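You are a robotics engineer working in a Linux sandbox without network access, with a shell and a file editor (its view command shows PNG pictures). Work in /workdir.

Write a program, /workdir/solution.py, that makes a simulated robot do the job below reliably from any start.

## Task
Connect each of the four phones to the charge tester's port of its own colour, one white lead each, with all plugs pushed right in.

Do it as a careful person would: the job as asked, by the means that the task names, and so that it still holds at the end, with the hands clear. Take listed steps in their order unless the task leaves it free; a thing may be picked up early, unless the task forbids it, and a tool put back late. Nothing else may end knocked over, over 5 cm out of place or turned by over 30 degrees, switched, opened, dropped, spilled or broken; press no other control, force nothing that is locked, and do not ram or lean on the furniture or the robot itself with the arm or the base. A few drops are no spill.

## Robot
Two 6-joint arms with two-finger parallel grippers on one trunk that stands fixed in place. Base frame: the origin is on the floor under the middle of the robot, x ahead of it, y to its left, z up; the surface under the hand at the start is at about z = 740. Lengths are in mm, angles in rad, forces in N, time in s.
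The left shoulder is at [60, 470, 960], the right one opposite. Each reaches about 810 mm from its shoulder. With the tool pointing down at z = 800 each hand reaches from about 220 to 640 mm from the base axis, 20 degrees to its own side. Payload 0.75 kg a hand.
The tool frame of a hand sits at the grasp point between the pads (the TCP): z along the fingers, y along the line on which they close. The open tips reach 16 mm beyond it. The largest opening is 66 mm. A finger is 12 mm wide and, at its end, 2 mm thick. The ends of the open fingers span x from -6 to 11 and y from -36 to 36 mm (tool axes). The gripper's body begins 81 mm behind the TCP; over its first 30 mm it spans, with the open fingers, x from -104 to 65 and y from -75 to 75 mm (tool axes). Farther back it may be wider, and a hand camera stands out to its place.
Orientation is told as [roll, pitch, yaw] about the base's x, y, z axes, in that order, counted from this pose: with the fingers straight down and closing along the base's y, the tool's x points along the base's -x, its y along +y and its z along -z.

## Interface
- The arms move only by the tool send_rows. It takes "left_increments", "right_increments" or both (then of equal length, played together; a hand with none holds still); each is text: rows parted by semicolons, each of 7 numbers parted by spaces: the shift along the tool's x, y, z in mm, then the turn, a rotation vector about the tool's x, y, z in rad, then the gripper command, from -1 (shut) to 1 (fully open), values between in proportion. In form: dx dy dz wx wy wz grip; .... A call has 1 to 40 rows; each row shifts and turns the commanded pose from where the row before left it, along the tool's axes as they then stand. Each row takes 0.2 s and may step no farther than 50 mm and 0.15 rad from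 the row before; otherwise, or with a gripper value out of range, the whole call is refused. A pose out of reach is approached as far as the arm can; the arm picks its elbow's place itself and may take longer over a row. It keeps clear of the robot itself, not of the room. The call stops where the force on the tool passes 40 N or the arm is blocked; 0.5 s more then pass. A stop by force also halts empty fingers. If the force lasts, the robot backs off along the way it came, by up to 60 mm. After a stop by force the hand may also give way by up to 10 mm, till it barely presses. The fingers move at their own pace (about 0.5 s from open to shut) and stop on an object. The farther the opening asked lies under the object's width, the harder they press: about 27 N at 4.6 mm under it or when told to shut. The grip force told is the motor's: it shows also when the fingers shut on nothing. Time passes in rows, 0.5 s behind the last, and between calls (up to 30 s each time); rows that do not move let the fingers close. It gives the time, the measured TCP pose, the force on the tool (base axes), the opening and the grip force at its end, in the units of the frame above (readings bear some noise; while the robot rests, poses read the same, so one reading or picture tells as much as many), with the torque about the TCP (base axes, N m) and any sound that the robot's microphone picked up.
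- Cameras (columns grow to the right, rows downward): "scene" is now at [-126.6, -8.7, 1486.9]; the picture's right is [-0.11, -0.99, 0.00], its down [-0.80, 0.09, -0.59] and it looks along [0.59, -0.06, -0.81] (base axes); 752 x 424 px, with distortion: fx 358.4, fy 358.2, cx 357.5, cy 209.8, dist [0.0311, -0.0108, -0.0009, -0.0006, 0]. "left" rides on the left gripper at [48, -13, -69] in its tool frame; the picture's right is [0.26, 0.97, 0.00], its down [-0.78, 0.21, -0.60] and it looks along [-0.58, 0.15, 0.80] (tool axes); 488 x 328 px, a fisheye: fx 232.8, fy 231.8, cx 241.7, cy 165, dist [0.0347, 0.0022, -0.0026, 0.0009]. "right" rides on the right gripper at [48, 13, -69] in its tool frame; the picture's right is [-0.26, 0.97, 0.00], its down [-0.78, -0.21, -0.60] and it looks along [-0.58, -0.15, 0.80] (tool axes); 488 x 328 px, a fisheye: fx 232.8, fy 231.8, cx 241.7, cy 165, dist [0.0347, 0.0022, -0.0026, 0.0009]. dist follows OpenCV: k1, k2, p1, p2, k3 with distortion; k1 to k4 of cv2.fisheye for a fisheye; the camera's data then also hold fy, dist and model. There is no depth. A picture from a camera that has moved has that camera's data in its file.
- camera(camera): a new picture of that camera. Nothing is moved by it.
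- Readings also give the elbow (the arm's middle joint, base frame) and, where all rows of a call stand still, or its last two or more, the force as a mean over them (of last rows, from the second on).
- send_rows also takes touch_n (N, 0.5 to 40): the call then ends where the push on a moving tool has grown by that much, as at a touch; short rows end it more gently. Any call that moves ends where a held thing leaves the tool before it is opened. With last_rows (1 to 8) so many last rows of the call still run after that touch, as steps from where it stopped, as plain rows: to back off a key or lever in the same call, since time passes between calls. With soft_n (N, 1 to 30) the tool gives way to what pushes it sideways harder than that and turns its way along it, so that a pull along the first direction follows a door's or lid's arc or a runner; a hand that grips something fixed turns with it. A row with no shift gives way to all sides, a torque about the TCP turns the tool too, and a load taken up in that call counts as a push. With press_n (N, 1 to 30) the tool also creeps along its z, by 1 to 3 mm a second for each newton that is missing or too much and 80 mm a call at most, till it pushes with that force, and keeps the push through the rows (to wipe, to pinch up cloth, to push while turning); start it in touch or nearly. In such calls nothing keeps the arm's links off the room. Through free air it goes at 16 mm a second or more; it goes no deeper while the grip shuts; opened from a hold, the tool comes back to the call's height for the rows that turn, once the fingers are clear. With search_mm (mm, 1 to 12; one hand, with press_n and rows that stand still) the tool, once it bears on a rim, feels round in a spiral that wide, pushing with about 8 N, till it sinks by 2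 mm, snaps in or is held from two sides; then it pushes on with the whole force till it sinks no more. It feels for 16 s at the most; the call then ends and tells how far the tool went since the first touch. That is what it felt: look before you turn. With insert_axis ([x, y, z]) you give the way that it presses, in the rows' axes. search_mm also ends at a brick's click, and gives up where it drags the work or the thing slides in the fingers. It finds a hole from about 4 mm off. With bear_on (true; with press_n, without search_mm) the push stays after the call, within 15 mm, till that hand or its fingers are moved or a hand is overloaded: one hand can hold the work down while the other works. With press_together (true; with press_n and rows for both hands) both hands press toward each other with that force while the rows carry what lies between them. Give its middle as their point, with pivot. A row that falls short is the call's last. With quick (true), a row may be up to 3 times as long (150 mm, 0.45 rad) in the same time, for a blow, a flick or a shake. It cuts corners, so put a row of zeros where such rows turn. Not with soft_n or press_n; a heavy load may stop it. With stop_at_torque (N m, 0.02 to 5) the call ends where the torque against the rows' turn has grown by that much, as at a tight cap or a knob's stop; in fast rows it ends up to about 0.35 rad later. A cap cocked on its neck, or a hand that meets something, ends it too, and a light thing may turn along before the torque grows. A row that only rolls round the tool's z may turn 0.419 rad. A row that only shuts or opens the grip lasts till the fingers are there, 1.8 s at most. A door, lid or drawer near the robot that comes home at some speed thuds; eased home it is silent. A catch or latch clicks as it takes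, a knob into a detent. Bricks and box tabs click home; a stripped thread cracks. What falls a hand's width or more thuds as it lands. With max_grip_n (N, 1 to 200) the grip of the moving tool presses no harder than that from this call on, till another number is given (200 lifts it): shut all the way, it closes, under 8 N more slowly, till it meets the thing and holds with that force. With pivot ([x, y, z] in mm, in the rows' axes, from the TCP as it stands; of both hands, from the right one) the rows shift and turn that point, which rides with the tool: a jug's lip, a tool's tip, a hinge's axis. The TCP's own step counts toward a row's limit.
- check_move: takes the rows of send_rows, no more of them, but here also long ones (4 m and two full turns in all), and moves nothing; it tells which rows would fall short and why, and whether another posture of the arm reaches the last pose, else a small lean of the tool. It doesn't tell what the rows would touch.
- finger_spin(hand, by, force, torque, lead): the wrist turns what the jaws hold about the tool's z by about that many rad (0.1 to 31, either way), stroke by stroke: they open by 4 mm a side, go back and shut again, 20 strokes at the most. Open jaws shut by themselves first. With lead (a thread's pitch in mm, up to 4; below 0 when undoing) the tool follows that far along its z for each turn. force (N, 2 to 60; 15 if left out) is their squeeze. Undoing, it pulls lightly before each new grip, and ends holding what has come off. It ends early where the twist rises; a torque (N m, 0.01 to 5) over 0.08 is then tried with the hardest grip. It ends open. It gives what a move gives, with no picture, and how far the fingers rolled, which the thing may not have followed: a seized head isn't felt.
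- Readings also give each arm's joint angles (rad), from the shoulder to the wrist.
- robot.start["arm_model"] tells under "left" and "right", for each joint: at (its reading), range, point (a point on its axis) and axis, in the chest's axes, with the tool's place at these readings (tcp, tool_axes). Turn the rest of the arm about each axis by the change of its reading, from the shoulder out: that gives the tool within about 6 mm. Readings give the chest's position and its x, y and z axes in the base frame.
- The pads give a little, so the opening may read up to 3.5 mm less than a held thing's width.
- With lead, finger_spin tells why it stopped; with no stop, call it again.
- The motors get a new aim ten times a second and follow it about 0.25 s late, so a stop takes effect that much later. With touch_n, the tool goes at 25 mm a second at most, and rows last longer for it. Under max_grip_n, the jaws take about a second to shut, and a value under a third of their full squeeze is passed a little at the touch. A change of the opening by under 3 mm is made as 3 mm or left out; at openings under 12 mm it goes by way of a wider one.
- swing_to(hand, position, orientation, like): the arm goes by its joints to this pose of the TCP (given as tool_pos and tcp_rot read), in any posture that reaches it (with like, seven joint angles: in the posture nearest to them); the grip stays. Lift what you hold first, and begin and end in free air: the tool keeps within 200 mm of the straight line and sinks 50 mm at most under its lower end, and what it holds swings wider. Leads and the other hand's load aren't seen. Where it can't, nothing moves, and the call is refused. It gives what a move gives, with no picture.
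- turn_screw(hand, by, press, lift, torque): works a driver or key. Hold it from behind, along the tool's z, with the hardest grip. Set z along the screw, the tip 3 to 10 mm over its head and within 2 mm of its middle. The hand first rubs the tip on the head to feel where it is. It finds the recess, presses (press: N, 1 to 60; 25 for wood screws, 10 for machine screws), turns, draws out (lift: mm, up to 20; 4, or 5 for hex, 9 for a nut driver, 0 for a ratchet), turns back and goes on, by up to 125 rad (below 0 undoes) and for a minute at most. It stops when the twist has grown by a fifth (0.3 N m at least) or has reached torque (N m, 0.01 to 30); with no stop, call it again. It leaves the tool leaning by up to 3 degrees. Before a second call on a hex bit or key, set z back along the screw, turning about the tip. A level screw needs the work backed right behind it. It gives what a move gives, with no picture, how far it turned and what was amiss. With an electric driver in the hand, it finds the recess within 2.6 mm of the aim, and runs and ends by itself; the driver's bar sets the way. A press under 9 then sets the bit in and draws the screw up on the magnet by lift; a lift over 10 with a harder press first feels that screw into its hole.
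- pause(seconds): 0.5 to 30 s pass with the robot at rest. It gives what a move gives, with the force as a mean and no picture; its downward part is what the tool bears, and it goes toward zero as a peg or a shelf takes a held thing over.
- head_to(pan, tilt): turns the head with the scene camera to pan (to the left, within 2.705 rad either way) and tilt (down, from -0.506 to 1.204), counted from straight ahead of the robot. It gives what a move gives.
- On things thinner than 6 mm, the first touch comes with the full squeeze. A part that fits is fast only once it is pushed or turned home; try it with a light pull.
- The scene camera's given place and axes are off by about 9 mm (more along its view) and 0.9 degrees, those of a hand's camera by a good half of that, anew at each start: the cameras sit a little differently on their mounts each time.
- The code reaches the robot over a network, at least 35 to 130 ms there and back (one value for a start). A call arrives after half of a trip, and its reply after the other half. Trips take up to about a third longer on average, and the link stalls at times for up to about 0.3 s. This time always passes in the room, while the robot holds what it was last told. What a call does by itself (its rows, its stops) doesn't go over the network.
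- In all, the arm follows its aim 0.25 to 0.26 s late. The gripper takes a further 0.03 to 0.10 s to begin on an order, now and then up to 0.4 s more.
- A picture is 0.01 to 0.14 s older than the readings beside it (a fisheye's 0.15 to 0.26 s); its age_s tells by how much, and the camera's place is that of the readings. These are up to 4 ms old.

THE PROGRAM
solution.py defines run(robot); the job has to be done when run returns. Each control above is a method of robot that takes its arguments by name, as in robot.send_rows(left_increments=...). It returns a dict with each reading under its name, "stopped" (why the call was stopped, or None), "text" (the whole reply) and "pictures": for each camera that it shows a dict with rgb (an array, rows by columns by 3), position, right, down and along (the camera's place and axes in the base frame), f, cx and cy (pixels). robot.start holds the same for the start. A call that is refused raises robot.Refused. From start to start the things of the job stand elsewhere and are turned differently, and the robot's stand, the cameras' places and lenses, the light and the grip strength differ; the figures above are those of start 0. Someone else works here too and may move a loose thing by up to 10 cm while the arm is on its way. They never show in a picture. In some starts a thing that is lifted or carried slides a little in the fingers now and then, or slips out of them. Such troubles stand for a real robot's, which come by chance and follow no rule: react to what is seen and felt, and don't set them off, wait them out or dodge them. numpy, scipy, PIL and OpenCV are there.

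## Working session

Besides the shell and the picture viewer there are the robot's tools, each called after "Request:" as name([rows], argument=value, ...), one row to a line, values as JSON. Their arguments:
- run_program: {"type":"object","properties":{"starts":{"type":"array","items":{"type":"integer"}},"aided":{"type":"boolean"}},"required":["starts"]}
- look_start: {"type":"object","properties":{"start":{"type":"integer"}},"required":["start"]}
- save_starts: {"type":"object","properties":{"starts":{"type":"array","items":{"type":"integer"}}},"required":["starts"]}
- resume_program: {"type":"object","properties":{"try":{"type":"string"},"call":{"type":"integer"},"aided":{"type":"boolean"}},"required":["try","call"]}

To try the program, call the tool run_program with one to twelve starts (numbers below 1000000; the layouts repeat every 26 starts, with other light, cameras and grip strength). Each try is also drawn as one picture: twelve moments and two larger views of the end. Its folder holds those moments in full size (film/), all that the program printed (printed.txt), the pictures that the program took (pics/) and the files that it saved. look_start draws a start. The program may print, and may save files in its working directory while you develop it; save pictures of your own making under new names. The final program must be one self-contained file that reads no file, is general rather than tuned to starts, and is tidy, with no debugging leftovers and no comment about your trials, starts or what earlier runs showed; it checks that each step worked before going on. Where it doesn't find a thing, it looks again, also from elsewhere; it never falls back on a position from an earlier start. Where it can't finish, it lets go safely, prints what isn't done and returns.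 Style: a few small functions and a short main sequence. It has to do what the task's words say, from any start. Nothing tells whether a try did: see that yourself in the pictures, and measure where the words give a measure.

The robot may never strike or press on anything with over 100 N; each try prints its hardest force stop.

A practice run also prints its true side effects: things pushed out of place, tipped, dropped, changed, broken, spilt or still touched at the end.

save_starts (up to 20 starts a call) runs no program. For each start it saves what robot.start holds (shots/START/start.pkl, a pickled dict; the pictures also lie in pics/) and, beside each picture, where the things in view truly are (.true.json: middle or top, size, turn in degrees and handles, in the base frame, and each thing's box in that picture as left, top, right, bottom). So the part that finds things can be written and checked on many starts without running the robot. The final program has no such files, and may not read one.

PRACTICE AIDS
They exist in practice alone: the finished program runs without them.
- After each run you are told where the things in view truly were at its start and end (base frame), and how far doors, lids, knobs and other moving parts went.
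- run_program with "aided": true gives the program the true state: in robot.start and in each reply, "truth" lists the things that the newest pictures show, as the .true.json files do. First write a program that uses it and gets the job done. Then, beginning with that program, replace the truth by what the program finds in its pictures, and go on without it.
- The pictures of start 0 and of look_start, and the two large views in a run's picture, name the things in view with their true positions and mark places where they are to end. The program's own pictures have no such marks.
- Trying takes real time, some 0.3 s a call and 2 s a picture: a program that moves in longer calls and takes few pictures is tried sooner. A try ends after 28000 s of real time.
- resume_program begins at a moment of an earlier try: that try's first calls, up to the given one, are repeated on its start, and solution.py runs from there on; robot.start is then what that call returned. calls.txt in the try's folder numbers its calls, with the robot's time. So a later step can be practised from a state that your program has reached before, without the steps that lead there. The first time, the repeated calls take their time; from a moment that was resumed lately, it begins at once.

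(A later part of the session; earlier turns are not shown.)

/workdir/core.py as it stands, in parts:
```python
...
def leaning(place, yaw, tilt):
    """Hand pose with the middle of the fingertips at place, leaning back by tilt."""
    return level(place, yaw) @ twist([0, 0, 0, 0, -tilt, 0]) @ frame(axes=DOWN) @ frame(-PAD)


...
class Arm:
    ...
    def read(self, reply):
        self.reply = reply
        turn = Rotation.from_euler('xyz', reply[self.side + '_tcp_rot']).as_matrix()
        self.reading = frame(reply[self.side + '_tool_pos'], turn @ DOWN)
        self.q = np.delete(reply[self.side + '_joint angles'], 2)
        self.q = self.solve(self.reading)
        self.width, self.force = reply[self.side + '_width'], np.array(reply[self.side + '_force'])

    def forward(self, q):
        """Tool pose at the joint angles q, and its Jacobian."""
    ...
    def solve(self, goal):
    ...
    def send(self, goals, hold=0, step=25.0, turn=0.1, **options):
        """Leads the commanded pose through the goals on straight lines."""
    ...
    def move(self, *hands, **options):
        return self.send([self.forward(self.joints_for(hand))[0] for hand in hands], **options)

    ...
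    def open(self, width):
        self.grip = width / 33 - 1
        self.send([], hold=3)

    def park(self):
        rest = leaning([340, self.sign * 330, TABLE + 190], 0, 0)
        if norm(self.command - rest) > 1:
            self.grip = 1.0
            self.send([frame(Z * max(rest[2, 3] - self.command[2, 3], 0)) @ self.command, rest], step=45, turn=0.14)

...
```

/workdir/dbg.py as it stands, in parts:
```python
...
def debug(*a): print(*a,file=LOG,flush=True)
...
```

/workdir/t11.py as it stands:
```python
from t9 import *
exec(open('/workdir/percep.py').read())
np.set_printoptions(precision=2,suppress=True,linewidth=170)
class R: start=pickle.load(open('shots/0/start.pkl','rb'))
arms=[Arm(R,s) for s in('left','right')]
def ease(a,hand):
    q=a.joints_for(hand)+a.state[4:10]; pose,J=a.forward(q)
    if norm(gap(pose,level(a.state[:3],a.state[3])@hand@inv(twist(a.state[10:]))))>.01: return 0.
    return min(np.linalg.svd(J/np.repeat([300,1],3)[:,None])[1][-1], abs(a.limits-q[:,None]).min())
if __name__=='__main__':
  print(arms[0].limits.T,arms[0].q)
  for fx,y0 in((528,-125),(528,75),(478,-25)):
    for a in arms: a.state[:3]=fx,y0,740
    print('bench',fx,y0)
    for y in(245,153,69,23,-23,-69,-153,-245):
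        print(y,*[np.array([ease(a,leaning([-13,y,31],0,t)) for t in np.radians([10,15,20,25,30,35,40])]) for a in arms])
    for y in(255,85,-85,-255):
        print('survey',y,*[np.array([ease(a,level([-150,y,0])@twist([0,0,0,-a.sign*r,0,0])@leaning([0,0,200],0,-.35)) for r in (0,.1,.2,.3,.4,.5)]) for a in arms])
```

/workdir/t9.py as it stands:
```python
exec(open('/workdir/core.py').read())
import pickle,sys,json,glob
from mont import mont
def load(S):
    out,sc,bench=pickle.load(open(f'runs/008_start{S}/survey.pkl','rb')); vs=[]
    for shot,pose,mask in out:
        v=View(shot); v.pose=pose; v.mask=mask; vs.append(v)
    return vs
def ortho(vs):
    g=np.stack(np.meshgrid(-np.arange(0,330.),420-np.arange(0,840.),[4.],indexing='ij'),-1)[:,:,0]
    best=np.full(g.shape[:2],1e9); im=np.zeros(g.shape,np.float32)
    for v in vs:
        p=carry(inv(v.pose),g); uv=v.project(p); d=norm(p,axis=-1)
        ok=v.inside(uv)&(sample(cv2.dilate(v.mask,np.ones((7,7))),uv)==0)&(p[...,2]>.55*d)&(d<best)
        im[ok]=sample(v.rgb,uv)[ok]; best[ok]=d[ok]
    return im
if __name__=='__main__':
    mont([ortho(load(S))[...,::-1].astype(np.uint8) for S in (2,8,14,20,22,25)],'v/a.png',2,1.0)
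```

```bash
cd /workdir; grep -v -E "^settle|look|^truth" runs/009_start2/dbg.txt | awk '/=== step/{p=1} p' | awk '/^refit/{r[n++]=$0; next} /=== step/{n=0} {for(i=0;i<n;i++)print r[i]; n=0; print}' | sed 's/  */ /g' | cut -c1-200 | head -60
```

```text
=== step 0 green small large [ 0.69 -98.6 -0.02 0.41 -0.06 1.98] pic 1
NOT FOUND
grip left 0.53 0.21
refit small 0.74 [-0.19 0.39 0.05 0.1 0.71 0.59] [-43.83 160.98 4.05 0.23 0.69 -19.3 ]
refit small 0.74 [ 0.22 -0.09 -0.11 0.39 -0.43 -0.06] [-43.66 160.83 3.94 0.54 0.2 -19.37]
refit small 0.68 [ 0.24 -0.03 -0.24 0.17 0.4 -0. ] [-43.44 160.72 3.69 0.79 0.57 -19.37]
closed 10.8 12
refit small 0.64 [ 0.15 -0.08 -0.01 -0.06 -1.18 -0.15] [-43.45 160.32 3.78 0.5 -0.59 -19.57]
refit small 0.68 [ 0.37 0.02 0.32 -0.27 -1.58 -0.27] [-20.78 150.56 36.36 -1.04 -1.63 -0.38]
refit small 0.6 [ 0.11 -0.01 0.02 -0.11 -0.13 -0.13] [-10.74 152.49 29.16 -0.16 -0.13 0.11]
push None ['the left tool went since the first touch: [0.6, -1.1, 4.1]'] [-5.05 -4.95 1.37]
refit small 0.57 [ 0.1 0.09 -0.14 -0.1 -0.25 -0.02] [ -4.99 147.58 30.65 0.97 2.72 -1.05]
refit small 0.62 [ 0.28 0.02 -0.15 -0.11 -0.23 -0.05] [ -4.71 153.74 24.16 1.12 2. -1.14]
refit small 0.6 [ 0.13 0.01 0.02 -0.09 -0.25 -0.06] [-10.97 155.08 25.84 0.1 -0.14 -0.06]
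push None ['the left tool went since the first touch: [0.4, -0.7, 3.1]'] [-4.41 -5.06 1.51]
refit small 0.6 [ 0.17 0.08 -0.13 -0.06 -0.31 -0.01] [ -4.37 147.87 29.98 1.05 2.43 -1.11]
refit small 0.66 [-0.84 -0.06 -0.13 -0.03 -1.64 0.1 ] [ -5.02 144.37 35.84 0.62 3.14 -1.5 ]
refit small 0.68 [ 0.04 0.06 0.21 -0.07 -0.77 0.05] [-11.66 152.76 29.04 -0.19 -0.69 -0.23]
push None [] [52.36 -4.78 34.59]
=== step 1 green large large [ 0.95 0.96 0.04 0.82 -0.11 -0.06] pic 14
grip right 0.29 0.25
refit large 0.89 [-0.16 -0.88 0.12 -0.81 1.14 -0.27] [-76.47 66.42 4.14 0.11 1.02 -12.26]
refit large 0.91 [-0.39 0.06 0.28 0.09 0.6 -0.18] [-76.84 66.57 4.43 0.26 1.61 -12.44]
refit large 0.87 [-0.09 -0.12 -0.06 -0.4 0.19 -0.15] [-76.95 66.47 4.37 -0.12 1.84 -12.58]
closed 14.8 16
refit large 0.7 [ 0.06 -0.04 0.08 -0.23 0.1 -0.15] [-76.62 67.2 4.39 -0.37 1.97 -12.75]
refit large 0.47 [ 0.46 -0.09 -0.03 -0.05 -0.31 -0.11] [-25.95 -20.68 32.17 -0. -0.02 -0.21]
refit large 0.43 [ 0.16 -0.08 -0.1 -0.11 -0.73 -0.14] [-13.19 -23.04 31.83 -0.12 -0.68 -0.07]
push stopped in row 5 (right hand): it sank and bears again, or is held from two sides; the commanded pose is now the measured one ['the right tool went since the first touch: [11.1, -0.5, 1.7]', 'hea
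=== step 2 blue large large [ 0.49 0.76 -0.2 0.75 -0.55 1.7 ] pic 21
grip right 0.21 0.25
refit large 0.89 [-0.09 -0.83 0.04 0.33 -0.27 -1.38] [ -71.08 -210.49 3.83 0.97 -0.96 -15.6 ]
refit large 0.79 [-0.14 0.03 0.31 -0.27 1.2 -0.09] [ -71.21 -210.43 4.14 0.86 0.27 -15.69]
refit large 0.83 [ 0.23 0.41 0.15 -0.61 0.37 -0.39] [ -70.88 -210.1 4.29 0.3 0.73 -16.07]
closed 14.8 16
refit large 0.51 [-0.14 -0.12 0.34 -0.26 0.67 0.05] [ -71.15 -210.25 4.17 0.13 1.44 -16. ]
refit large 0.57 [-0.01 -0.01 0.13 -0.19 -1.08 0.1 ] [-25.44 -69.32 38.51 -0.08 -1.77 0.21]
refit large 0.57 [-0.02 0.04 0.03 0.03 -0.14 0.17] [-16.34 -70.39 26.75 -0.34 0.44 0.52]
push None ['the right tool went since the first touch: [0.9, -0.4, 0.1]'] [-8.11 4.47 8.85]
refit large 0.62 [ 0.11 -0.03 0.63 -0.08 -1.73 -0.03] [ -8.19 -64.25 41.58 1.04 -0.07 0.75]
refit large 0.66 [-0.1 -0. 0.36 0.13 -2.46 0.05] [ -8.63 -66.38 40.64 0.9 -2.52 0.95]
refit large 0.57 [-0.07 -0.05 0.24 -0.06 -0.4 0.05] [-12.74 -70.37 31.87 -0.15 -0.1 -0.39]
push None ['the right tool went since the first touch: [1.0, 3.0, -0.7]'] [-7.61 8.4 -3.35]
refit large 0.45 [ 0.69 0.1 0.11 0.1 -0.76 0. ] [ -7.28 -60.14 28.65 -0.55 1.89 1.23]
refit large 0.53 [-0.36 -0.1 0.16 0.08 -0.77 0.09] [ -7.66 -63.18 32.12 -0.26 2.56 2.45]
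refit large 0.47 [ 0.05 0.04 -0.09 -0.05 -0.66 -0. ] [-13.27 -68.89 31.7 -0. -0.64 0.35]
push stopped in row 5 (right hand): it sank and bears again, or is held from two sides; the commanded pose is now the measured one ['the right tool went since the first touch: [4.9, 0.1, 0.9]'] [-0.8 
refit large 0.49 [-0.25 0.02 0.15 -0.02 -0.14 0.1 ] [ -1.1 -68.76 29.98 -0.9 1.9 0.12]
FAILED
=== step 3 blue large large [ 1.09 0.89 -1.84 0.07 0.31 0.79] pic 34
grip right 0.29 0.25
refit large 0.72 [-0.48 -0.27 0.4 1.21 1.16 -0.15] [-24.68 -67.21 4.56 1.14 1.59 10.58]
refit large 0.68 [-0.22 0.04 0.24 -0.28 1.16 0.15] [-24.9 -67.22 4.81 0.75 2.72 10.74]
refit large 0.66 [-0.28 -0.03 0.09 -0.33 0.89 -0.21] [-25.16 -67.3 4.91 0.33 3.57 10.55]
closed 14.8 16
refit large 0.57 [ 0.54 -0.18 0.07 -0.02 3.43 -0.08] [-25.1 -65.21 5.11 0.03 7. 10.47]
refit large 0.53 [ 0.03 0.01 0.3 -0.16 -1.38 0.13] [-23.08 -69.03 38.15 -0.32 -1.49 0.06]
refit large 0.55 [ 0.05 -0.05 0.06 -0.04 -0.17 0.03] [-14.36 -69.45 29.32 -0.2 0.23 0.15]
push None ['the right tool went since the first touch: [0.3, -1.9, 0.8]'] [-8.26 2.8 7.64]
refit large 0.64 [ 0.07 -0.01 -0.02 -0.11 -0.8 -0.08] [ -8.48 -65.87 39.28 0.2 0.28 -0.01]
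```

View /workdir/runs/009_start2/film.png

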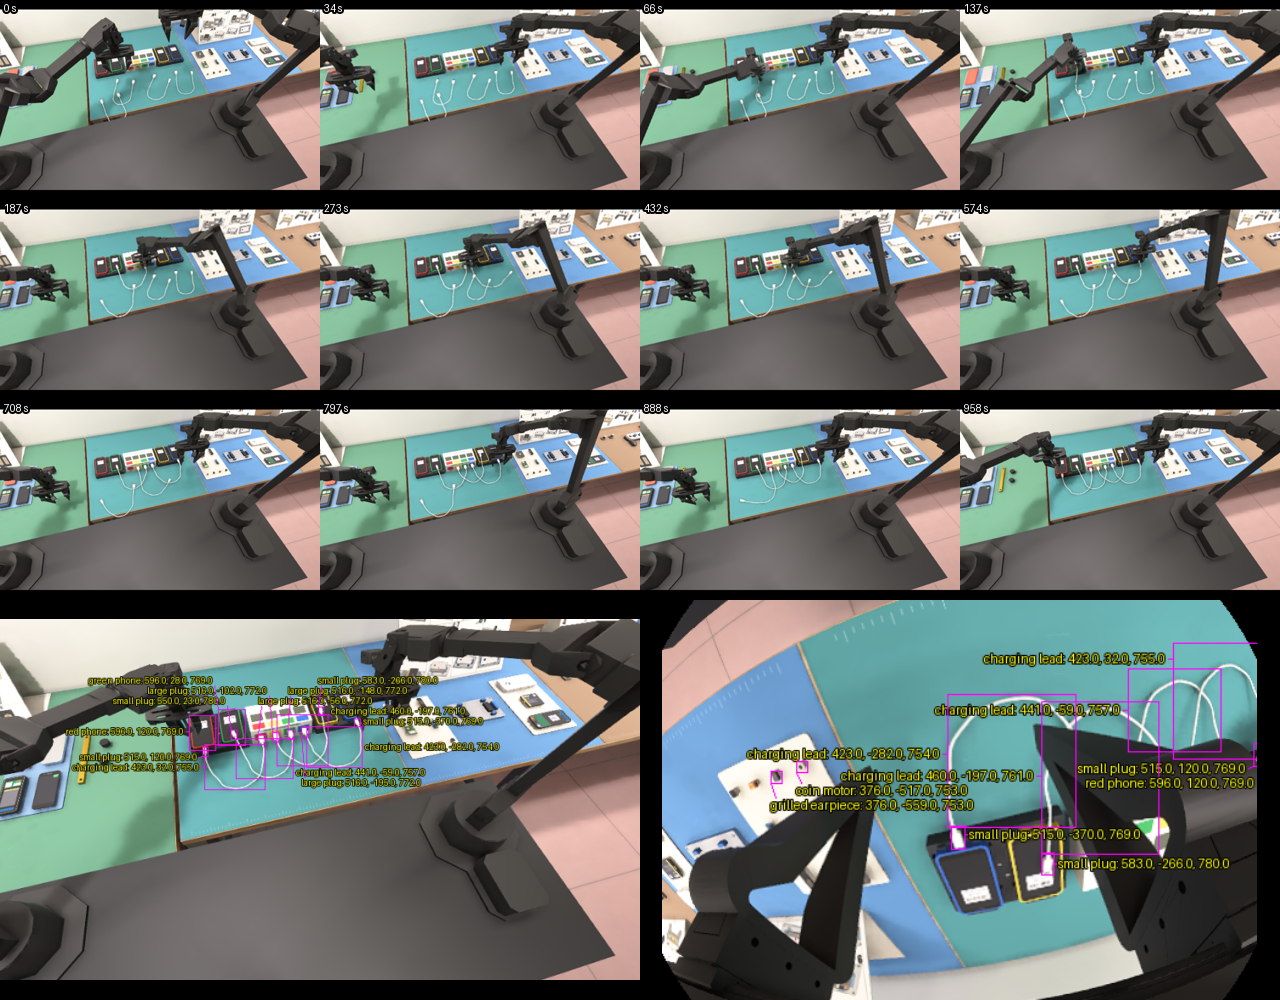

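```bash
cd /workdir; awk '/=== step 0/{p=1} /=== step 1/{p=0} p' runs/009_start2/dbg.txt | grep -E "^settle|^push|closed|look" | sed 's/  */ /g; s/\. / /g' | cut -c1-150 | head -75; head -c 600 runs/009_start2/calls.txt; ls -la --time-style=full-iso runs/009_start*/survey0[01].pkl runs/009_start*/film.png | cut -c30-
```

```text
left look 0.77 249 [0.05 0.1 0.38 0.06 0.18 0.04]
settle [ -1.02 3.69 -33.23] [1.06 0.2 0.61] [ -0 20 -1 -11 3 7.] [ 2 65 -2 -60 -33 70.]
settle [-0.26 -1.63 2.52] [-0.26 -0.1 -0.03] [ 2 15 -2 -9 3 7.] [ 2 -4 -1 2 0 0.]
settle [-0.39 -1.53 2.6 ] [-0.24 -0.04 -0.21] [ 3 11 -2 -4 2 0.] [ 1 -5 0 6 -1 -6.]
settle [ 0.47 -0.86 3.03] [-0.27 -0.28 -0.18] [ 3 4 2 -6 -2 1.] [ 0 -6 3 -3 -4 0.]
settle [ 0.76 -0.32 2.93] [-0.24 -0.17 0.05] [ 2 -1 3 -7 -3 2.] [-1 -6 2 -1 -1 1.]
settle [ 1.19 -0.23 3.05] [-0.27 -0.28 0.11] [ 1 -7 5 -12 -5 7.] [-1 -6 2 -5 -2 5.]
settle [ 0.97 -0.09 2.94] [-0.14 -0.2 -0 ] [ 0 -13 6 -13 -5 7.] [-1 -6 1 -1 0 -0.]
settle [ 1.2 -0.05 2.96] [-0.05 -0.24 0.17] [ 0 -17 5 -17 -0 11.] [-0 -4 -1 -4 4 4.]
left look 0.49 41 [-0.05 -0 -0.23 -0.01 0 -0 ]
settle [ 0.75 -0.83 -7.05] [-0.14 -0.08 -0.09] [ -0 -22 4 -13 1 6.] [ -1 17 -5 -11 -13 12.]
settle [-0.1 0.41 -7.87] [0.23 0.22 0.07] [ -1 -4 -2 -18 -4 13.] [-0 18 -6 -5 -5 7.]
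settle [-1.93 1.96 -9.02] [ 0.65 0.69 -0.01] [ -1 13 -6 -11 -1 6.] [-0 17 -4 7 2 -7.]
settle [-0.71 0.45 -2.27] [ 0.25 0.27 -0.04] [-1 17 -9 -5 2 -0.] [ 0 5 -3 6 3 -7.]
settle [-0.44 1.15 0.07] [0.24 0.09 0.11] [-1 16 -7 -4 7 -0.] [ 0 -2 2 0 5 -0.]
settle [-0.95 0.82 0.06] [ 0.19 0.11 -0.04] [-0 13 -4 -3 9 -3.] [ 1 -2 3 1 2 -2.]
settle [-0.63 -0.62 0.36] [-0.23 -0.05 -0.02] [ 1 11 -0 -5 4 2.] [ 1 -2 4 -2 -5 5.]
left look 0.46 32 [ 0.02 0.03 -0.13 0 0 -0.01]
settle [-0.43 -0.77 0.49] [-0.23 -0.05 -0.02] [ 1 11 -0 -5 4 2.] [ 1 -2 2 -1 -4 4.]
settle [-0.32 -1.22 0.68] [-0.36 -0.13 -0.14] [ 2 9 3 -8 -4 6.] [ 1 -2 3 -2 -8 4.]
settle [ 0.06 -0.05 0.84] [-0.16 -0.27 0.13] [ 3 6 8 -20 -8 20.] [ 1 -3 5 -12 -4 14.]
closed 10.8 12
left look 0.62 44 [-0.03 -0.01 0.1 -0.02 0 -0.03]
left look 0.87 221 [ 0.13 -0.47 0.12 0.04 0.05 -0.03]
settle [ 9.76 2.37 -6.98] [1.04 1.64 0.38] [ 0 16 -8 -7 6 2.] [-20 50 -86 45 51 -62.]
settle [ 0.73 0.92 -0.2 ] [ 0.02 0.06 -0.03] [-2 16 -7 -6 5 -1.] [-2 -0 1 2 -1 -3.]
settle [-0.35 0.38 -0.2 ] [ 0.03 0.01 -0.27] [-3 13 -0 -6 -0 -4.] [-0 -3 7 -0 -5 -3.]
left look 0.83 163 [-0.2 -0.17 -0.05 -0.03 0 -0.03]
settle [-0.27 0.54 -0.13] [ 0.16 0.13 -0.11] [-3 13 -0 -6 -0 -4.] [-0 -0 0 2 2 -5.]
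push None ['the left tool went since the first touch: [0.6, -1.1, 4.1]'] [-5.05 -4.95 1.37]
left look 0.85 174 [-0.04 -0.55 0.43 -0.01 0.02 -0.05]
left look 0.83 152 [-0.11 0.13 -0.3 0.01 0.01 0.01]
settle [-6.3 -1.01 4.35] [-1.13 -2.01 1.15] [ 31 -69 139 -68 -75 121.] [ 17 -42 81 -50 -51 85.]
settle [-6.28 -7.36 -0.3 ] [ 0.31 -0.18 -0.45] [ 50 -61 125 -75 -63 129.] [ 18 8 -14 -7 13 9.]
settle [-6 -6.46 -1.62] [ 0.1 0.51 -0.43] [ 62 -51 107 -64 -49 123.] [ 13 10 -18 11 14 -6.]
settle [-2.04 1.06 -7.48] [ 0.21 0.77 -0.23] [ 61 -41 110 -53 -54 115.] [-2 10 3 11 -5 -9.]
settle [-0.74 2.43 -8.01] [0.41 0.47 0.21] [ 59 -29 111 -52 -56 117.] [-2 12 1 1 -2 3.]
settle [-0.31 3.15 -7.79] [0.52 0.36 0.15] [ 56 -18 115 -55 -59 120.] [-3 11 4 -2 -3 3.]
settle [-0.12 2.08 -5.7 ] [ 0.62 0.37 -0.25] [ 54 -8 112 -53 -57 111.] [-2 11 -3 1 2 -9.]
settle [-0.56 -0.07 -2.48] [ 0.37 0.24 -0.03] [ 55 1 102 -51 -49 107.] [ 1 8 -10 2 8 -4.]
left look 0.83 144 [ 0.24 0.03 0.47 -0.05 -0.07 0.06]
settle [-0.03 -2.09 3.2 ] [-0.1 0.14 0.06] [ 57 -1 95 -50 -44 108.] [ 1 1 -15 8 13 -7.]
settle [-0.74 -1.69 1.07] [-0.31 0.14 -0.01] [ 58 -2 92 -44 -43 106.] [ 1 -1 -3 6 1 -2.]
settle [0.17 0.04 0.04] [ 0 -0.25 -0.21] [ 59 -5 98 -49 -50 108.] [ 1 -2 6 -6 -7 2.]
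push None ['the left tool went since the first touch: [0.4, -0.7, 3.1]'] [-4.41 -5.06 1.51]
left look 0.85 171 [-0.12 -0.13 -0.38 0.06 0.04 -0.06]
left look 0.9 198 [ 0.06 0.2 0.12 -0.02 0.03 0 ]
settle [-6.05 8.3 -7.56] [-0.62 -3.15 1.51] [ 0 -0 0 -0 -0 0.] [ 14 -69 181 -84 -126 120.]
settle [-0.61 -1.25 5.51] [-0.52 -0.05 -0.16] [ 0 -14 10 6 -4 -3.] [ 0 -14 10 6 -4 -3.]
settle [ 3.58 -3.55 10.09] [-0.68 -0.69 0.19] [ 0 -22 -8 5 5 -3.] [ 0 -7 -18 -1 9 0.]
settle [ 2.4 -2.03 3.99] [-0.15 -0.4 -0.09] [ 0 -20 -24 3 12 -7.] [ 0 2 -16 -2 7 -4.]
settle [-1.38 0.98 -4.58] [ 0.05 0.24 -0.08] [ -0 -18 -13 4 2 -5.] [ -0 2 11 1 -10 2.]
settle [-1.54 1.4 -2.59] [ 0.36 0.48 -0.2 ] [ -1 -16 -10 10 5 -13.] [-1 2 3 6 3 -8.]
settle [-0.33 1.07 -1.54] [0.2 0.12 0.18] [ -1 -14 -10 9 7 -11.] [-0 2 0 -1 3 3.]
settle [ 0.62 0.46 -0.22] [ 0.15 -0.06 0.28] [ -1 -10 -16 6 13 -7.] [-0 3 -6 -3 6 4.]
left look 0.85 166 [ 0.03 0.23 -0.48 0.03 0.02 -0.01]
settle [0.67 0.18 0.13] [0.19 0.7 0.23] [ -1 -6 -22 3 19 -3.] [ -3 10 -24 15 22 -14.]
push None [] [52.36 -4.78 34.59]
left look 0.88 258 [-0.89 -0.26 0.08 0.01 -0.09 0 ]
left look 0.94 107 [ 1.08 0.69 -0.32 0.13 0.04 0.02]
right look 0.96 470 [ 0.22 -0.06 0.21 0 0.16 0.12]
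right look 0.93 355 [ 0.1 0.01 -0.12 0.02 -0.09 -0 ]
right look 0.88 127 [-0.49 -0.19 -0.11 0.02 -0.13 -0.09]
1 2.4 s send_rows
2 4.3 s send_rows
3 4.4 s camera
4 7.1 s send_rows
5 7.3 s camera
6 7.8 s camera
7 9.7 s send_rows
8 9.9 s camera
9 11.3 s send_rows
10 11.4 s camera
11 13.7 s send_rows
12 13.8 s camera
13 16.5 s send_rows
14 18.8 s send_rows
15 18.9 s camera
16 19.5 s camera
17 22.1 s send_rows
18 22.3 s camera
19 24.8 s send_rows
20 24.9 s camera
21 27.2 s send_rows
22 27.4 s camera
23 29.4 s send_rows
24 31.6 s send_rows
25 31.7 s camera
26 33.6 s send_rows
27 35.8 s send_rows
28 36.0 s camera
29 37.7 s send_rows
30 37.8 s camera
31 39.7 s send_rows
32 39.9 s camera
33 42.4 s send_rows
34234 1970-01-01 00:00:00.000000000 +0000 runs/009_start14/film.png
629 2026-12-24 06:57:13.374087349 +0000 runs/009_start14/survey00.pkl
629 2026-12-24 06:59:41.542247366 +0000 runs/009_start14/survey01.pkl
607 1970-01-01 00:00:00.000000000 +0000 runs/009_start2/film.png
629 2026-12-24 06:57:14.132421319 +0000 runs/009_start2/survey00.pkl
642 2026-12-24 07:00:31.024427040 +0000 runs/009_start2/survey01.pkl
```

```bash
cd /workdir; ls -la --time-style=full-iso runs/008_start*/survey.pkl | cut -c40-; cp solution.py aided1.py; cat > solution.py <<'E'
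for _f in ('core','percep','task','dbg'): exec(open(f'/workdir/{_f}.py').read())
def run(robot):
    arms=[Arm(robot,s) for s in('left','right')]; rng=np.random.default_rng(int(robot.start['left_tool_pos'][0]*10)); D=[]
    for a in arms: a.park()
    def go(a,qc,tag,**k):
        q0=a.q; a.send([a.forward(qc)[0]] if qc is not None else [],**k)
        D.append((a.side,tag,q0,a.solve(a.command),a.q,a.force,a.reply[a.side+'_ft_torque'],a.reply['t']))
    hi=np.array([3,16,7,6,6,5])*1e-3; lo=-np.array([3,26,8,6,6,5])*1e-3
    for a in arms:
        for n,(p,t) in enumerate((([500,30,860],.53),([480,200,860],.3),([330,260,800],.2))):
            a.move(leaning([p[0],a.sign*p[1],p[2]],0,t),step=45); qh=a.q
            for i in range(16):
                d=rng.choice([2,4,8,16],6)*1e-3*np.where(rng.random(6)<.75,np.sign(qh-a.q+1e-9),rng.choice([-1,1],6))
                go(a,a.q+d+np.where(d>0,hi,lo),(n,'move'))
                if i%5==4: go(a,None,(n,'wait'),hold=2)
        a.send([],hold=3,press_n=5,insert_axis=[0,0,-1]) if 0 else None
        a.park()
    pickle.dump(D,open('fr.pkl','wb')); debug(a.reply['text']); debug(a.reply.keys())
E
```

```text
2-24 06:40:39.037117433 +0000 runs/008_start14/survey.pkl
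2-24 06:41:18.396619543 +0000 runs/008_start2/survey.pkl
2-24 06:40:42.149044840 +0000 runs/008_start20/survey.pkl
2-24 06:41:13.935331036 +0000 runs/008_start22/survey.pkl
2-24 06:40:37.114124438 +0000 runs/008_start25/survey.pkl
2-24 06:40:42.274967648 +0000 runs/008_start8/survey.pkl
```

Request:
run_program(starts=[2,14,5,7])

```text
start 2: the program ran to its end; ended at 124 s after 124 calls; force stops 0; side effects: none; picture: runs/010_start2/film.png
truly, at the start (base frame, mm): charging lead middle [259.0, 77.0, 741.0]; small plug middle [347.0, 144.0, 744.0], turned -79.0 degrees; large plug middle [366.0, 46.0, 745.0], turned -80.0 degrees; charging lead middle [361.0, 27.0, 742.0]; small plug middle [472.0, 40.0, 744.0], turned -110.0 degrees; large plug middle [439.0, -54.0, 744.0], turned -110.0 degrees; charging lead middle [341.0, -175.0, 742.0]; small plug middle [394.0, -272.0, 744.0], turned -125.0 degrees; large plug middle [452.0, -190.0, 744.0], turned -125.0 degrees; charging lead middle [335.0, -353.0, 742.0]; small plug middle [417.0, -428.0, 744.0], turned -106.0 degrees; large plug middle [445.0, -332.0, 744.0], turned -106.0 degrees; green phone middle [596.0, 28.0, 769.0], turned -90.0 degrees; red phone middle [596.0, 120.0, 769.0], turned -90.0 degrees; yellow phone middle [596.0, -278.0, 769.0], turned -90.0 degrees; blue phone middle [596.0, -370.0, 769.0], turned -90.0 degrees
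truly, at the end (base frame, mm): charging lead middle [259.0, 77.0, 741.0]; small plug middle [347.0, 144.0, 744.0], turned -79.0 degrees; large plug middle [366.0, 46.0, 745.0], turned -80.0 degrees; charging lead middle [361.0, 27.0, 742.0]; small plug middle [472.0, 40.0, 744.0], turned -110.0 degrees; large plug middle [439.0, -54.0, 744.0], turned -110.0 degrees; charging lead middle [341.0, -175.0, 742.0]; small plug middle [394.0, -272.0, 744.0], turned -125.0 degrees; large plug middle [452.0, -190.0, 744.0], turned -125.0 degrees; charging lead middle [335.0, -353.0, 742.0]; small plug middle [417.0, -428.0, 744.0], turned -106.0 degrees; large plug middle [445.0, -332.0, 744.0], turned -106.0 degrees; coin motor middle [376.0, -517.0, 753.0], turned -90.0 degrees; grilled earpiece middle [376.0, -559.0, 753.0], turned -90.0 degrees; phone main board middle [458.0, -535.0, 753.0], turned -90.0 degrees; blue phone middle [596.0, -370.0, 769.0], turned -90.0 degrees

start 14: the program ran to its end; ended at 120 s after 124 calls; force stops 0; side effects: none; picture: runs/010_start14/film.png
truly, at the start (base frame, mm): charging lead middle [357.0, 117.0, 742.0]; small plug middle [461.0, 156.0, 744.0], turned -96.0 degrees; large plug middle [452.0, 56.0, 744.0], turned -96.0 degrees; charging lead middle [369.0, -90.0, 743.0]; small plug middle [449.0, -13.0, 744.0], turned -75.0 degrees; large plug middle [479.0, -108.0, 744.0], turned -72.0 degrees; charging lead middle [366.0, -84.0, 744.0]; small plug middle [450.0, -154.0, 744.0], turned -101.0 degrees; large plug middle [475.0, -56.0, 744.0], turned -102.0 degrees; charging lead middle [341.0, -254.0, 742.0]; small plug middle [415.0, -336.0, 744.0], turned -112.0 degrees; large plug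 middle [453.0, -244.0, 744.0], turned -112.0 degrees; green phone middle [596.0, 128.0, 769.0], turned -90.0 degrees; red phone middle [596.0, 220.0, 769.0], turned -90.0 degrees; coin motor middle [376.0, -417.0, 753.0], turned -90.0 degrees; yellow phone middle [596.0, -178.0, 769.0], turned -90.0 degrees
truly, at the end (base frame, mm): charging lead middle [357.0, 117.0, 742.0]; small plug middle [461.0, 156.0, 744.0], turned -96.0 degrees; large plug middle [452.0, 56.0, 744.0], turned -96.0 degrees; charging lead middle [369.0, -90.0, 743.0]; small plug middle [449.0, -13.0, 744.0], turned -75.0 degrees; large plug middle [479.0, -108.0, 744.0], turned -72.0 degrees; charging lead middle [366.0, -84.0, 744.0]; small plug middle [450.0, -154.0, 744.0], turned -101.0 degrees; large plug middle [475.0, -56.0, 744.0], turned -102.0 degrees; charging lead middle [341.0, -254.0, 742.0]; small plug middle [415.0, -336.0, 744.0], turned -112.0 degrees; large plug middle [453.0, -244.0, 744.0], turned -112.0 degrees; coin motor middle [376.0, -417.0, 753.0], turned -90.0 degrees; grilled earpiece middle [376.0, -459.0, 753.0], turned -90.0 degrees; phone main board middle [458.0, -435.0, 753.0], turned -90.0 degrees; headphone module middle [376.0, -501.0, 753.0], turned -90.0 degrees

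start 5: the program ran to its end; ended at 116 s after 124 calls; force stops 0; side effects: none; picture: runs/010_start5/film.png
truly, at the start (base frame, mm): charging lead middle [302.0, -8.0, 743.0]; small plug middle [353.0, 90.0, 744.0], turned -54.0 degrees; large plug middle [413.0, 10.0, 744.0], turned -54.0 degrees; charging lead middle [369.0, -7.0, 742.0]; small plug middle [471.0, 38.0, 744.0], turned -93.0 degrees; large plug middle [467.0, -62.0, 744.0], turned -93.0 degrees; charging lead middle [336.0, -140.0, 742.0]; small plug middle [414.0, -219.0, 744.0], turned -109.0 degrees; large plug middle [447.0, -125.0, 744.0], turned -109.0 degrees; charging lead middle [364.0, -349.0, 742.0]; small plug middle [467.0, -390.0, 744.0], turned -85.0 degrees; large plug middle [460.0, -290.0, 744.0], turned -85.0 degrees; green phone middle [596.0, 78.0, 769.0], turned -90.0 degrees; red phone middle [596.0, 170.0, 769.0], turned -90.0 degrees; yellow phone middle [596.0, -228.0, 769.0], turned -90.0 degrees; blue phone middle [596.0, -320.0, 769.0], turned -90.0 degrees
truly, at the end (base frame, mm): charging lead middle [302.0, -8.0, 743.0]; small plug middle [353.0, 90.0, 744.0], turned -54.0 degrees; large plug middle [413.0, 10.0, 744.0], turned -54.0 degrees; charging lead middle [369.0, -7.0, 742.0]; small plug middle [471.0, 38.0, 744.0], turned -93.0 degrees; large plug middle [467.0, -62.0, 744.0], turned -93.0 degrees; charging lead middle [336.0, -140.0, 742.0]; small plug middle [414.0, -219.0, 744.0], turned -109.0 degrees; large plug middle [447.0, -125.0, 744.0], turned -109.0 degrees; charging lead middle [364.0, -349.0, 742.0]; small plug middle [467.0, -390.0, 744.0], turned -85.0 degrees; large plug middle [460.0, -290.0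, 744.0], turned -85.0 degrees; coin motor middle [376.0, -467.0, 753.0], turned -90.0 degrees; grilled earpiece middle [376.0, -509.0, 753.0], turned -90.0 degrees; phone main board middle [458.0, -485.0, 753.0], turned -90.0 degrees; headphone module middle [376.0, -551.0, 753.0], turned -90.0 degrees

start 7: the program ran to its end; ended at 116 s after 124 calls; force stops 0; side effects: none; picture: runs/010_start7/film.png
truly, at the start (base frame, mm): charging lead middle [351.0, 281.0, 742.0]; small plug middle [452.0, 327.0, 744.0], turned -92.0 degrees; large plug middle [449.0, 227.0, 744.0], turned -92.0 degrees; charging lead middle [303.0, 96.0, 742.0]; small plug middle [404.0, 141.0, 744.0], turned -93.0 degrees; large plug middle [401.0, 41.0, 744.0], turned -93.0 degrees; charging lead middle [320.0, -32.0, 742.0]; small plug middle [397.0, -112.0, 744.0], turned -110.0 degrees; large plug middle [431.0, -18.0, 744.0], turned -110.0 degrees; charging lead middle [351.0, -210.0, 742.0]; small plug middle [426.0, -291.0, 744.0], turned -111.0 degrees; large plug middle [462.0, -198.0, 744.0], turned -111.0 degrees; yellow phone middle [596.0, -128.0, 769.0], turned -90.0 degrees; green phone middle [596.0, 178.0, 769.0], turned -90.0 degrees; blue phone middle [596.0, -220.0, 769.0], turned -90.0 degrees; coin motor middle [376.0, -367.0, 753.0], turned -90.0 degrees
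truly, at the end (base frame, mm): charging lead middle [351.0, 281.0, 742.0]; small plug middle [452.0, 327.0, 744.0], turned -92.0 degrees; large plug middle [449.0, 227.0, 744.0], turned -92.0 degrees; charging lead middle [303.0, 96.0, 742.0]; small plug middle [404.0, 141.0, 744.0], turned -93.0 degrees; large plug middle [401.0, 41.0, 744.0], turned -93.0 degrees; charging lead middle [320.0, -32.0, 742.0]; small plug middle [397.0, -112.0, 744.0], turned -110.0 degrees; large plug middle [431.0, -18.0, 744.0], turned -110.0 degrees; charging lead middle [351.0, -210.0, 742.0]; small plug middle [426.0, -291.0, 744.0], turned -111.0 degrees; large plug middle [462.0, -198.0, 744.0], turned -111.0 degrees; coin motor middle [376.0, -367.0, 753.0], turned -90.0 degrees; grilled earpiece middle [376.0, -409.0, 753.0], turned -90.0 degrees; headphone module middle [376.0, -451.0, 753.0], turned -90.0 degrees; phone main board middle [458.0, -385.0, 753.0], turned -90.0 degrees
```

```bash
cd /workdir; ls -la --time-style=full-iso runs/010_start*/fr.pkl | cut -c40-; cat runs/010_start2/dbg.txt
```

```text
24 07:30:54.759851424 +0000 runs/010_start14/fr.pkl
24 07:30:58.696720660 +0000 runs/010_start2/fr.pkl
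24 07:30:52.711736092 +0000 runs/010_start5/fr.pkl
24 07:30:47.456617621 +0000 runs/010_start7/fr.pkl
t: 123.8
left_tool_pos: [344.9, 329.7, 948.9]
left_tcp_rot: [-0.016, 0.0, -0.002]
left_force: [0.5, -0.2, 0.2]
left_ft_torque: [0.05, -0.03, 0.01]
left_width: 65.9
left_gripper_force: 0.0
left_joint angles: [0.449, -0.068, 0.0, 2.032, 0.016, 1.171, 0.44]
left_elbow: [95.1, 453.0, 1263.0]
right_tool_pos: [340.3, -328.9, 936.4]
right_tcp_rot: [-0.011, 0.009, 0.007]
right_force: [0.4, 1.2, -3.0]
right_ft_torque: [0.02, -0.08, 0.01]
right_width: 65.9
right_gripper_force: 0.1
right_joint angles: [0.469, -0.051, 0.0, 2.056, -0.005, 1.148, 0.464]
right_elbow: [100.0, -450.0, 1263.1]
right joints allow a turn about the tool's z of: [2.618, -3.491]
chest position: [0.1, 0.1, 960.2]
chest axes: [[1.0, 0.0, 0.0], [0.0, 1.0, 0.0], [0.0, 0.0, 1.0]]
head pan, tilt: [-0.26, 1.035]
dict_keys(['stopped', 'text', 't', 'left_tool_pos', 'left_tcp_rot', 'left_force', 'left_ft_torque', 'left_width', 'left_gripper_force', 'left_joint angles', 'left_elbow', 'right_tool_pos', 'right_tcp_rot', 'right_force', 'right_ft_torque', 'right_width', 'right_gripper_force', 'right_joint angles', 'right_elbow', "right joints allow a turn about the tool's z of", 'chest position', 'chest axes', 'head pan, tilt', 'pictures'])
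```

```bash
cd /workdir; cat > t12.py <<'E'
from t11 import *
A={a.side:a for a in arms}
import itertools
W,H=300,200; canvas=np.full((H*4,W*6,3),255,np.uint8)
for r,S in enumerate((2,14,5,7)):
    D=pickle.load(open(f'runs/010_start{S}/fr.pkl','rb'))
    for j in range(6):
        o=np.array([j*W+W//2,r*H+H//2]); sc=2.6 if j==1 else 5
        cv2.line(canvas,(j*W,o[1]),(j*W+W-10,o[1]),(200,)*3); cv2.line(canvas,(o[0],r*H),(o[0],r*H+H-5),(200,)*3)
        for t in(-10,10): cv2.line(canvas,(j*W,int(o[1]+t*sc)),(j*W+W-10,int(o[1]+t*sc)),(230,)*3)
        for side,tag,q0,qc,q,f,tq,t in D:
            p=o+np.array([(q-q0)[j]*1e3*5,-(qc-q)[j]*1e3*sc]); c=((0,0,255),(0,160,0),(255,0,0))[tag[0]]
            if tag[1]=='move': cv2.circle(canvas,tuple(int(x) for x in p),3,c,-1 if side=='left' else 1)
            else: cv2.drawMarker(canvas,tuple(int(x) for x in p),(0,0,0),1,5)
    for side in A:
        d=[x for x in D if x[0]==side]; tau=np.array([A[side].forward(x[4])[1].T@np.r_[x[5]/1e3,x[6]] for x in d]); lag=np.array([x[3]-x[4] for x in d])
        fits=[np.polyfit(lag[:,j],tau[:,j],1) for j in range(6)]
        print(S,side,'kp',np.array([-f[0] for f in fits]),'corr',np.array([np.corrcoef(lag[:,j],tau[:,j])[0,1] for j in range(6)]),'zero',np.array([-f[1]/f[0]*1e3 for f in fits]))
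cv2.imwrite('v/a.png',canvas)
E
python t12.py
```

```text
2 left kp [ 64.67  15.22 131.54   6.34 -10.88  -0.68] corr [-0.43 -0.47 -0.75 -0.29  0.08  0.1 ] zero [  2.5    6.78  -2.49  -7.76  19.47 -10.04]
2 right kp [ 66.48  25.5  137.67   4.85  28.9    0.47] corr [-0.44 -0.55 -0.69 -0.24 -0.19 -0.07] zero [  2.09  -5.99   0.54   5.36 -19.05  29.86]
14 left kp [ 24.04  28.93 125.2   10.31   7.97  -0.21] corr [-0.26 -0.67 -0.79 -0.33 -0.06  0.03] zero [  1.59   0.05  -0.62  -2.87 -22.09 -27.79]
14 right kp [52.48 22.49 69.52  3.01 32.62  0.44] corr [-0.45 -0.51 -0.45 -0.12 -0.22 -0.06] zero [  1.1    2.19  -0.44   2.16 -11.23  19.25]
5 left kp [ 24.15  20.42 124.49  -0.91 -51.62   1.63] corr [-0.19 -0.52 -0.81  0.03  0.35 -0.2 ] zero [  6.52   6.53  -0.53 -32.19   4.96   7.67]
5 right kp [ 22.8   15.43 157.57   1.25 -16.15   0.14] corr [-0.18 -0.33 -0.85 -0.05  0.08 -0.02] zero [ 3.59 14.27 -1.06 38.97 18.42 55.78]
7 left kp [  9.56  20.94 106.48   4.34  -7.43   2.86] corr [-0.09 -0.52 -0.71 -0.17  0.05 -0.34] zero [ 9.21  4.79  2.83  4.05 26.98  3.93]
7 right kp [ 29.62  17.95 116.85   8.46 -55.63   0.92] corr [-0.23 -0.44 -0.8  -0.24  0.36 -0.14] zero [ 1.82 10.51 -0.15 -2.02  2.37  7.33]
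```

View /workdir/v/a.png

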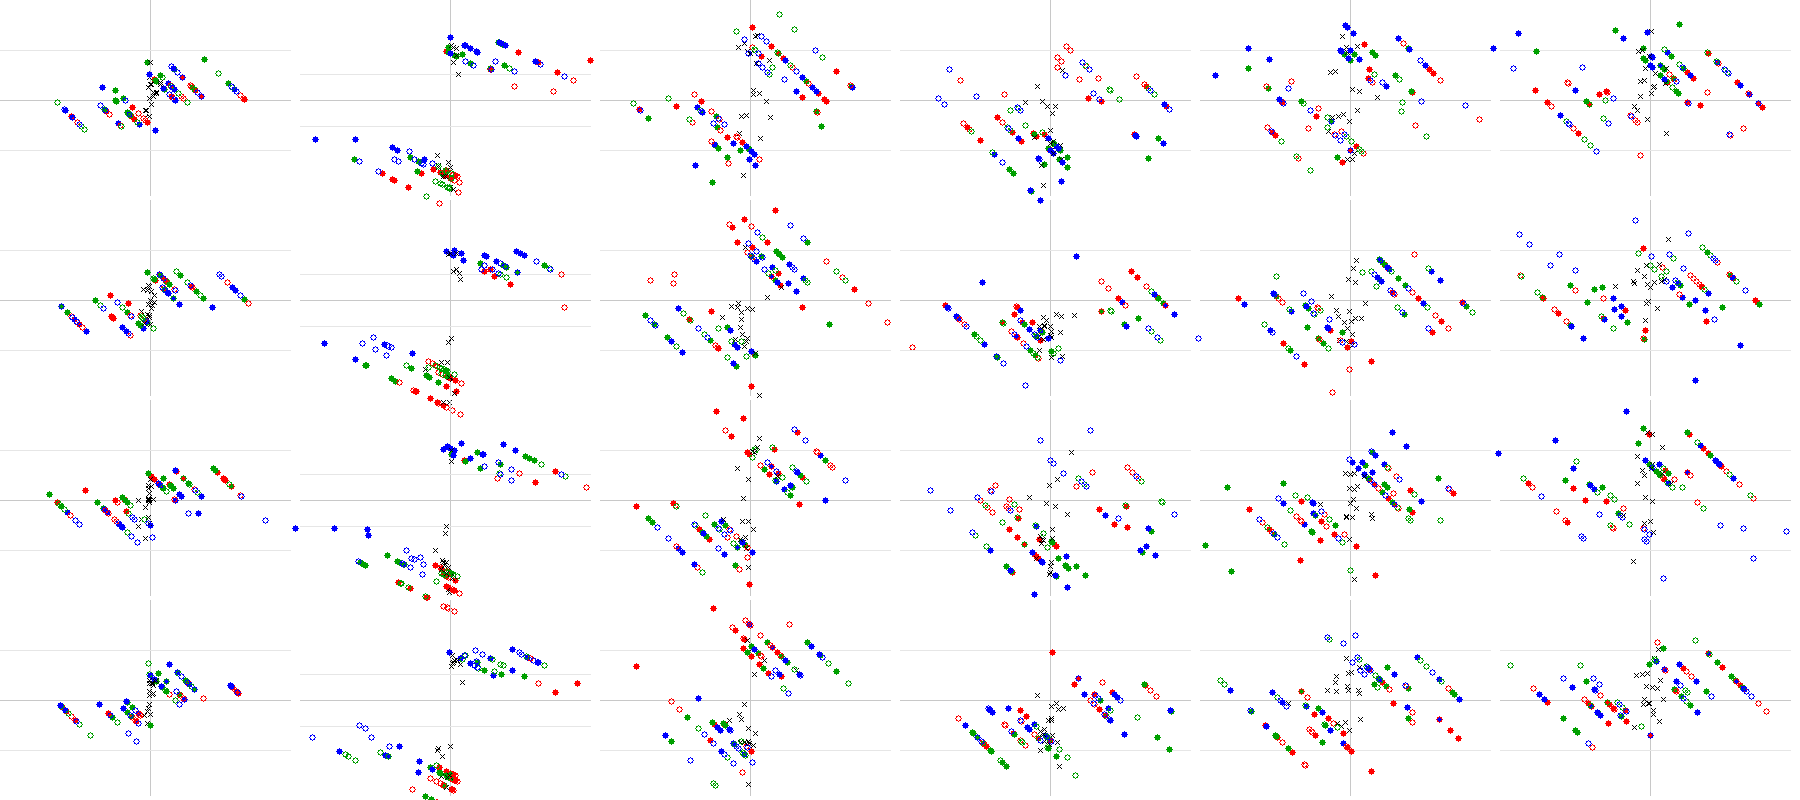

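```bash
cd /workdir; cat > t13.py <<'E'
from t11 import *
A={a.side:a for a in arms}
np.set_printoptions(precision=1)
for S in (2,7):
    D=pickle.load(open(f'runs/010_start{S}/fr.pkl','rb'))
    for i,(side,tag,q0,qc,q,f,tq,t) in enumerate(D):
        if tag[1]=='wait' and side=='left':
            a=A[side]; print(S,tag[0],'dq',(q-q0)*1e3,'dx',gap(a.forward(q0)[0],a.forward(q)[0])*[1,1,1,1e3,1e3,1e3],'prev move',(D[i-1][4]-D[i-1][2])*1e3)
E
python t13.py | sed 's/  */ /g'; grep -n -i -E "noise|quant" /dev/null; python - <<'E'
import pickle
s=pickle.load(open('/workdir/shots/0/start.pkl','rb')); print(s['left_tool_pos'],s['left_tcp_rot'],s['left_joint angles'])
E
```

```text
2 0 dq [-1. -1.4 1.6 0.2 -0.6 -0.9] dx [ 0.3 0.5 0.3 -0. -0. 0. ] prev move [-0.6 0.2 0.5 -0.1 -1.4 7.6]
2 0 dq [-0.1 0.1 -2.3 1.1 5.5 0.3] dx [-0.2 0.5 0.4 1.7 2. 3. ] prev move [-15.6 -8.3 6.7 10.3 16. -8.6]
2 0 dq [-0. -2.3 4. -0.5 -1.5 0.9] dx [-0.3 0.4 0.1 0. -0. 0. ] prev move [ 6.6 -13.6 10.6 -13.9 2.9 17.5]
2 1 dq [-0.4 0.4 -1.4 2.2 -0.5 -1.9] dx [ 0.3 -0.4 0.2 -1.9 -0. -0.5] prev move [ 2.8 10.6 -7.6 -3.2 -1. 5.2]
2 1 dq [ 0.1 -2.3 -0.7 -1.2 -1.3 0.2] dx [ 0.6 -0.3 1.5 -1.8 -4. -0.6] prev move [ -0.5 -6.4 -20.3 -3.6 -3.7 -7. ]
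2 1 dq [ 0.1 -2.5 2.1 -1.8 -3.8 1.1] dx [ 0.3 -0.1 0.8 -1.9 -4. -0.5] prev move [15.8 -6.3 -6.4 -7.2 12.4 2.6]
2 2 dq [ 0.6 1.3 0.7 2.4 -0.7 -1.1] dx [-0.6 -0.1 -0.6 -0.1 2. -0. ] prev move [ 4.9 5.6 9.2 1.6 -1.8 18.2]
2 2 dq [ 0.3 1.2 -2. 0.7 0.6 -2.3] dx [ 0.3 -0.5 -0. -0. 0. -2. ] prev move [ 3.6 2.9 -3.3 0. 7.4 13.6]
2 2 dq [ 0.9 0.6 0.7 0.6 1.4 -1.4] dx [-0.7 0.2 -0.4 1.9 2.1 -1.7] prev move [16.9 3.1 12.5 -0.4 9.8 0.4]
7 0 dq [ 0.8 -1.6 2.8 -2. -2.5 0.4] dx [-0.2 -0.2 0.3 0.1 -2. -2. ] prev move [ 7.3 1.1 0.3 -12.6 -6.8 18.1]
7 0 dq [-0. 0.2 -2. 0.5 1.6 -1. ] dx [ 0.1 -0.1 0.5 0. 0. 0. ] prev move [ 7.7 0.1 -5.1 -7.4 6.4 -8.2]
7 0 dq [-1. -0.6 0.2 0.4 -0.1 -1.2] dx [0.4 0.4 0.3 0. 0. 0. ] prev move [-14.9 0.3 -1.3 -4.7 20.2 -4.9]
7 1 dq [-0.5 0.5 -0.2 1.7 -1.6 -0.6] dx [ 0.2 -0.2 -0.2 -1.9 0. 0.5] prev move [ 0.1 5.5 -3.1 10.2 -15. 16.3]
7 1 dq [ 0.6 2.5 -4.1 1.5 2.1 -2.6] dx [ 0.3 -0.8 -0.1 0. 1. -2. ] prev move [ 3.4 14.8 -15.8 -7. -6.2 4.8]
7 1 dq [-0.1 0. -0.4 1.9 1.8 -1.5] dx [-0.3 0. -0. -0. 2. 0. ] prev move [ 1.2 -0.1 3.5 1.3 4.9 -12.7]
7 2 dq [ 0.2 -2.4 -1.8 1.2 -2.6 1.5] dx [ 1. -1.3 1.3 -5.8 -4.2 1.8] prev move [ -2.3 -12.8 -5.8 13.5 -24. 17.2]
7 2 dq [-0.2 0.1 -0.4 -2.5 -4.5 1.9] dx [ 0.9 -0.6 0.2 -2.9 -4.1 -0.6] prev move [-10. -10.1 -3.3 -8.4 -5.5 9.5]
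7 2 dq [ 1.2 2.1 -1.6 -1.1 1.9 2.1] dx [-0.1 -0.2 -0.4 2. 1. 0.4] prev move [ 0. 8.2 -6.4 -0.9 13.6 3. ]
[341.1, 95.6, 1034.9] [0.011, 0.009, -0.002] [0.927, 0.4, 0.0, 1.1, 0.002, 1.656, 0.925]
```

```bash
cd /workdir; cat > solution.py <<'E'
for _f in ('core','percep','task','dbg'): exec(open(f'/workdir/{_f}.py').read())
def run(robot):
    arms=[Arm(robot,s) for s in('left','right')]; D=[]
    for a in arms: a.park()
    def go(a,qc,tag,**k):
        a.send([a.forward(qc)[0]] if qc is not None else [],**k)
        D.append((a.side,tag,a.solve(a.command),a.q,np.delete(a.reply[a.side+'_joint angles'],2),a.force,a.reply[a.side+'_ft_torque'],a.reply['t']))
    for a,p,t in ((arms[0],[490,60,860],.5),(arms[1],[470,-220,860],.25)):
        a.move(leaning(p,0,t),step=45,hold=2); qc=a.solve(a.command); go(a,None,0,hold=1)
        for sg,n in ((1,16),(-1,28),(1,22)):
            for i in range(n):
                qc=qc+sg*np.array([1,2.5,-1.5,1.5,1.5,1.5])*1e-3; go(a,qc,sg)
        a.park()
    pickle.dump(D,open('fr.pkl','wb'))
E
cat > t14.py <<'E'
from t11 import *
W,H=300,230; canvas=np.full((H*4,W*6,3),255,np.uint8); r=0
for S in (2,7):
  for side in('left','right'):
    D=[d for d in pickle.load(open(f'runs/011_start{S}/fr.pkl','rb')) if d[0]==side]
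    qc,q,qj=(np.array([d[k] for d in D])*1e3 for k in(2,3,4)); qj=qj+(q-qj).mean(0)
    for j in range(6):
        sc=2.8 if j==1 else 4.5; m=(qc[:,j].max()+qc[:,j].min())/2
        for y in range(-40,41,10):
            if abs(y*sc)<H/2: cv2.line(canvas,(j*W,int(r*H+H/2+y*sc)),(j*W+W-20,int(r*H+H/2+y*sc)),(225,)*3)
        for v,c in((qc,(0,160,0)),(q,(255,150,150)),(qj,(0,0,255))):
            cv2.polylines(canvas,[np.c_[j*W+4*np.arange(len(v))+5,r*H+H/2-(v[:,j]-m)*sc].astype(np.int32)],False,c,1,cv2.LINE_AA)
    r+=1
cv2.imwrite('v/a.png',canvas)
E
```

```text
(no output)
```

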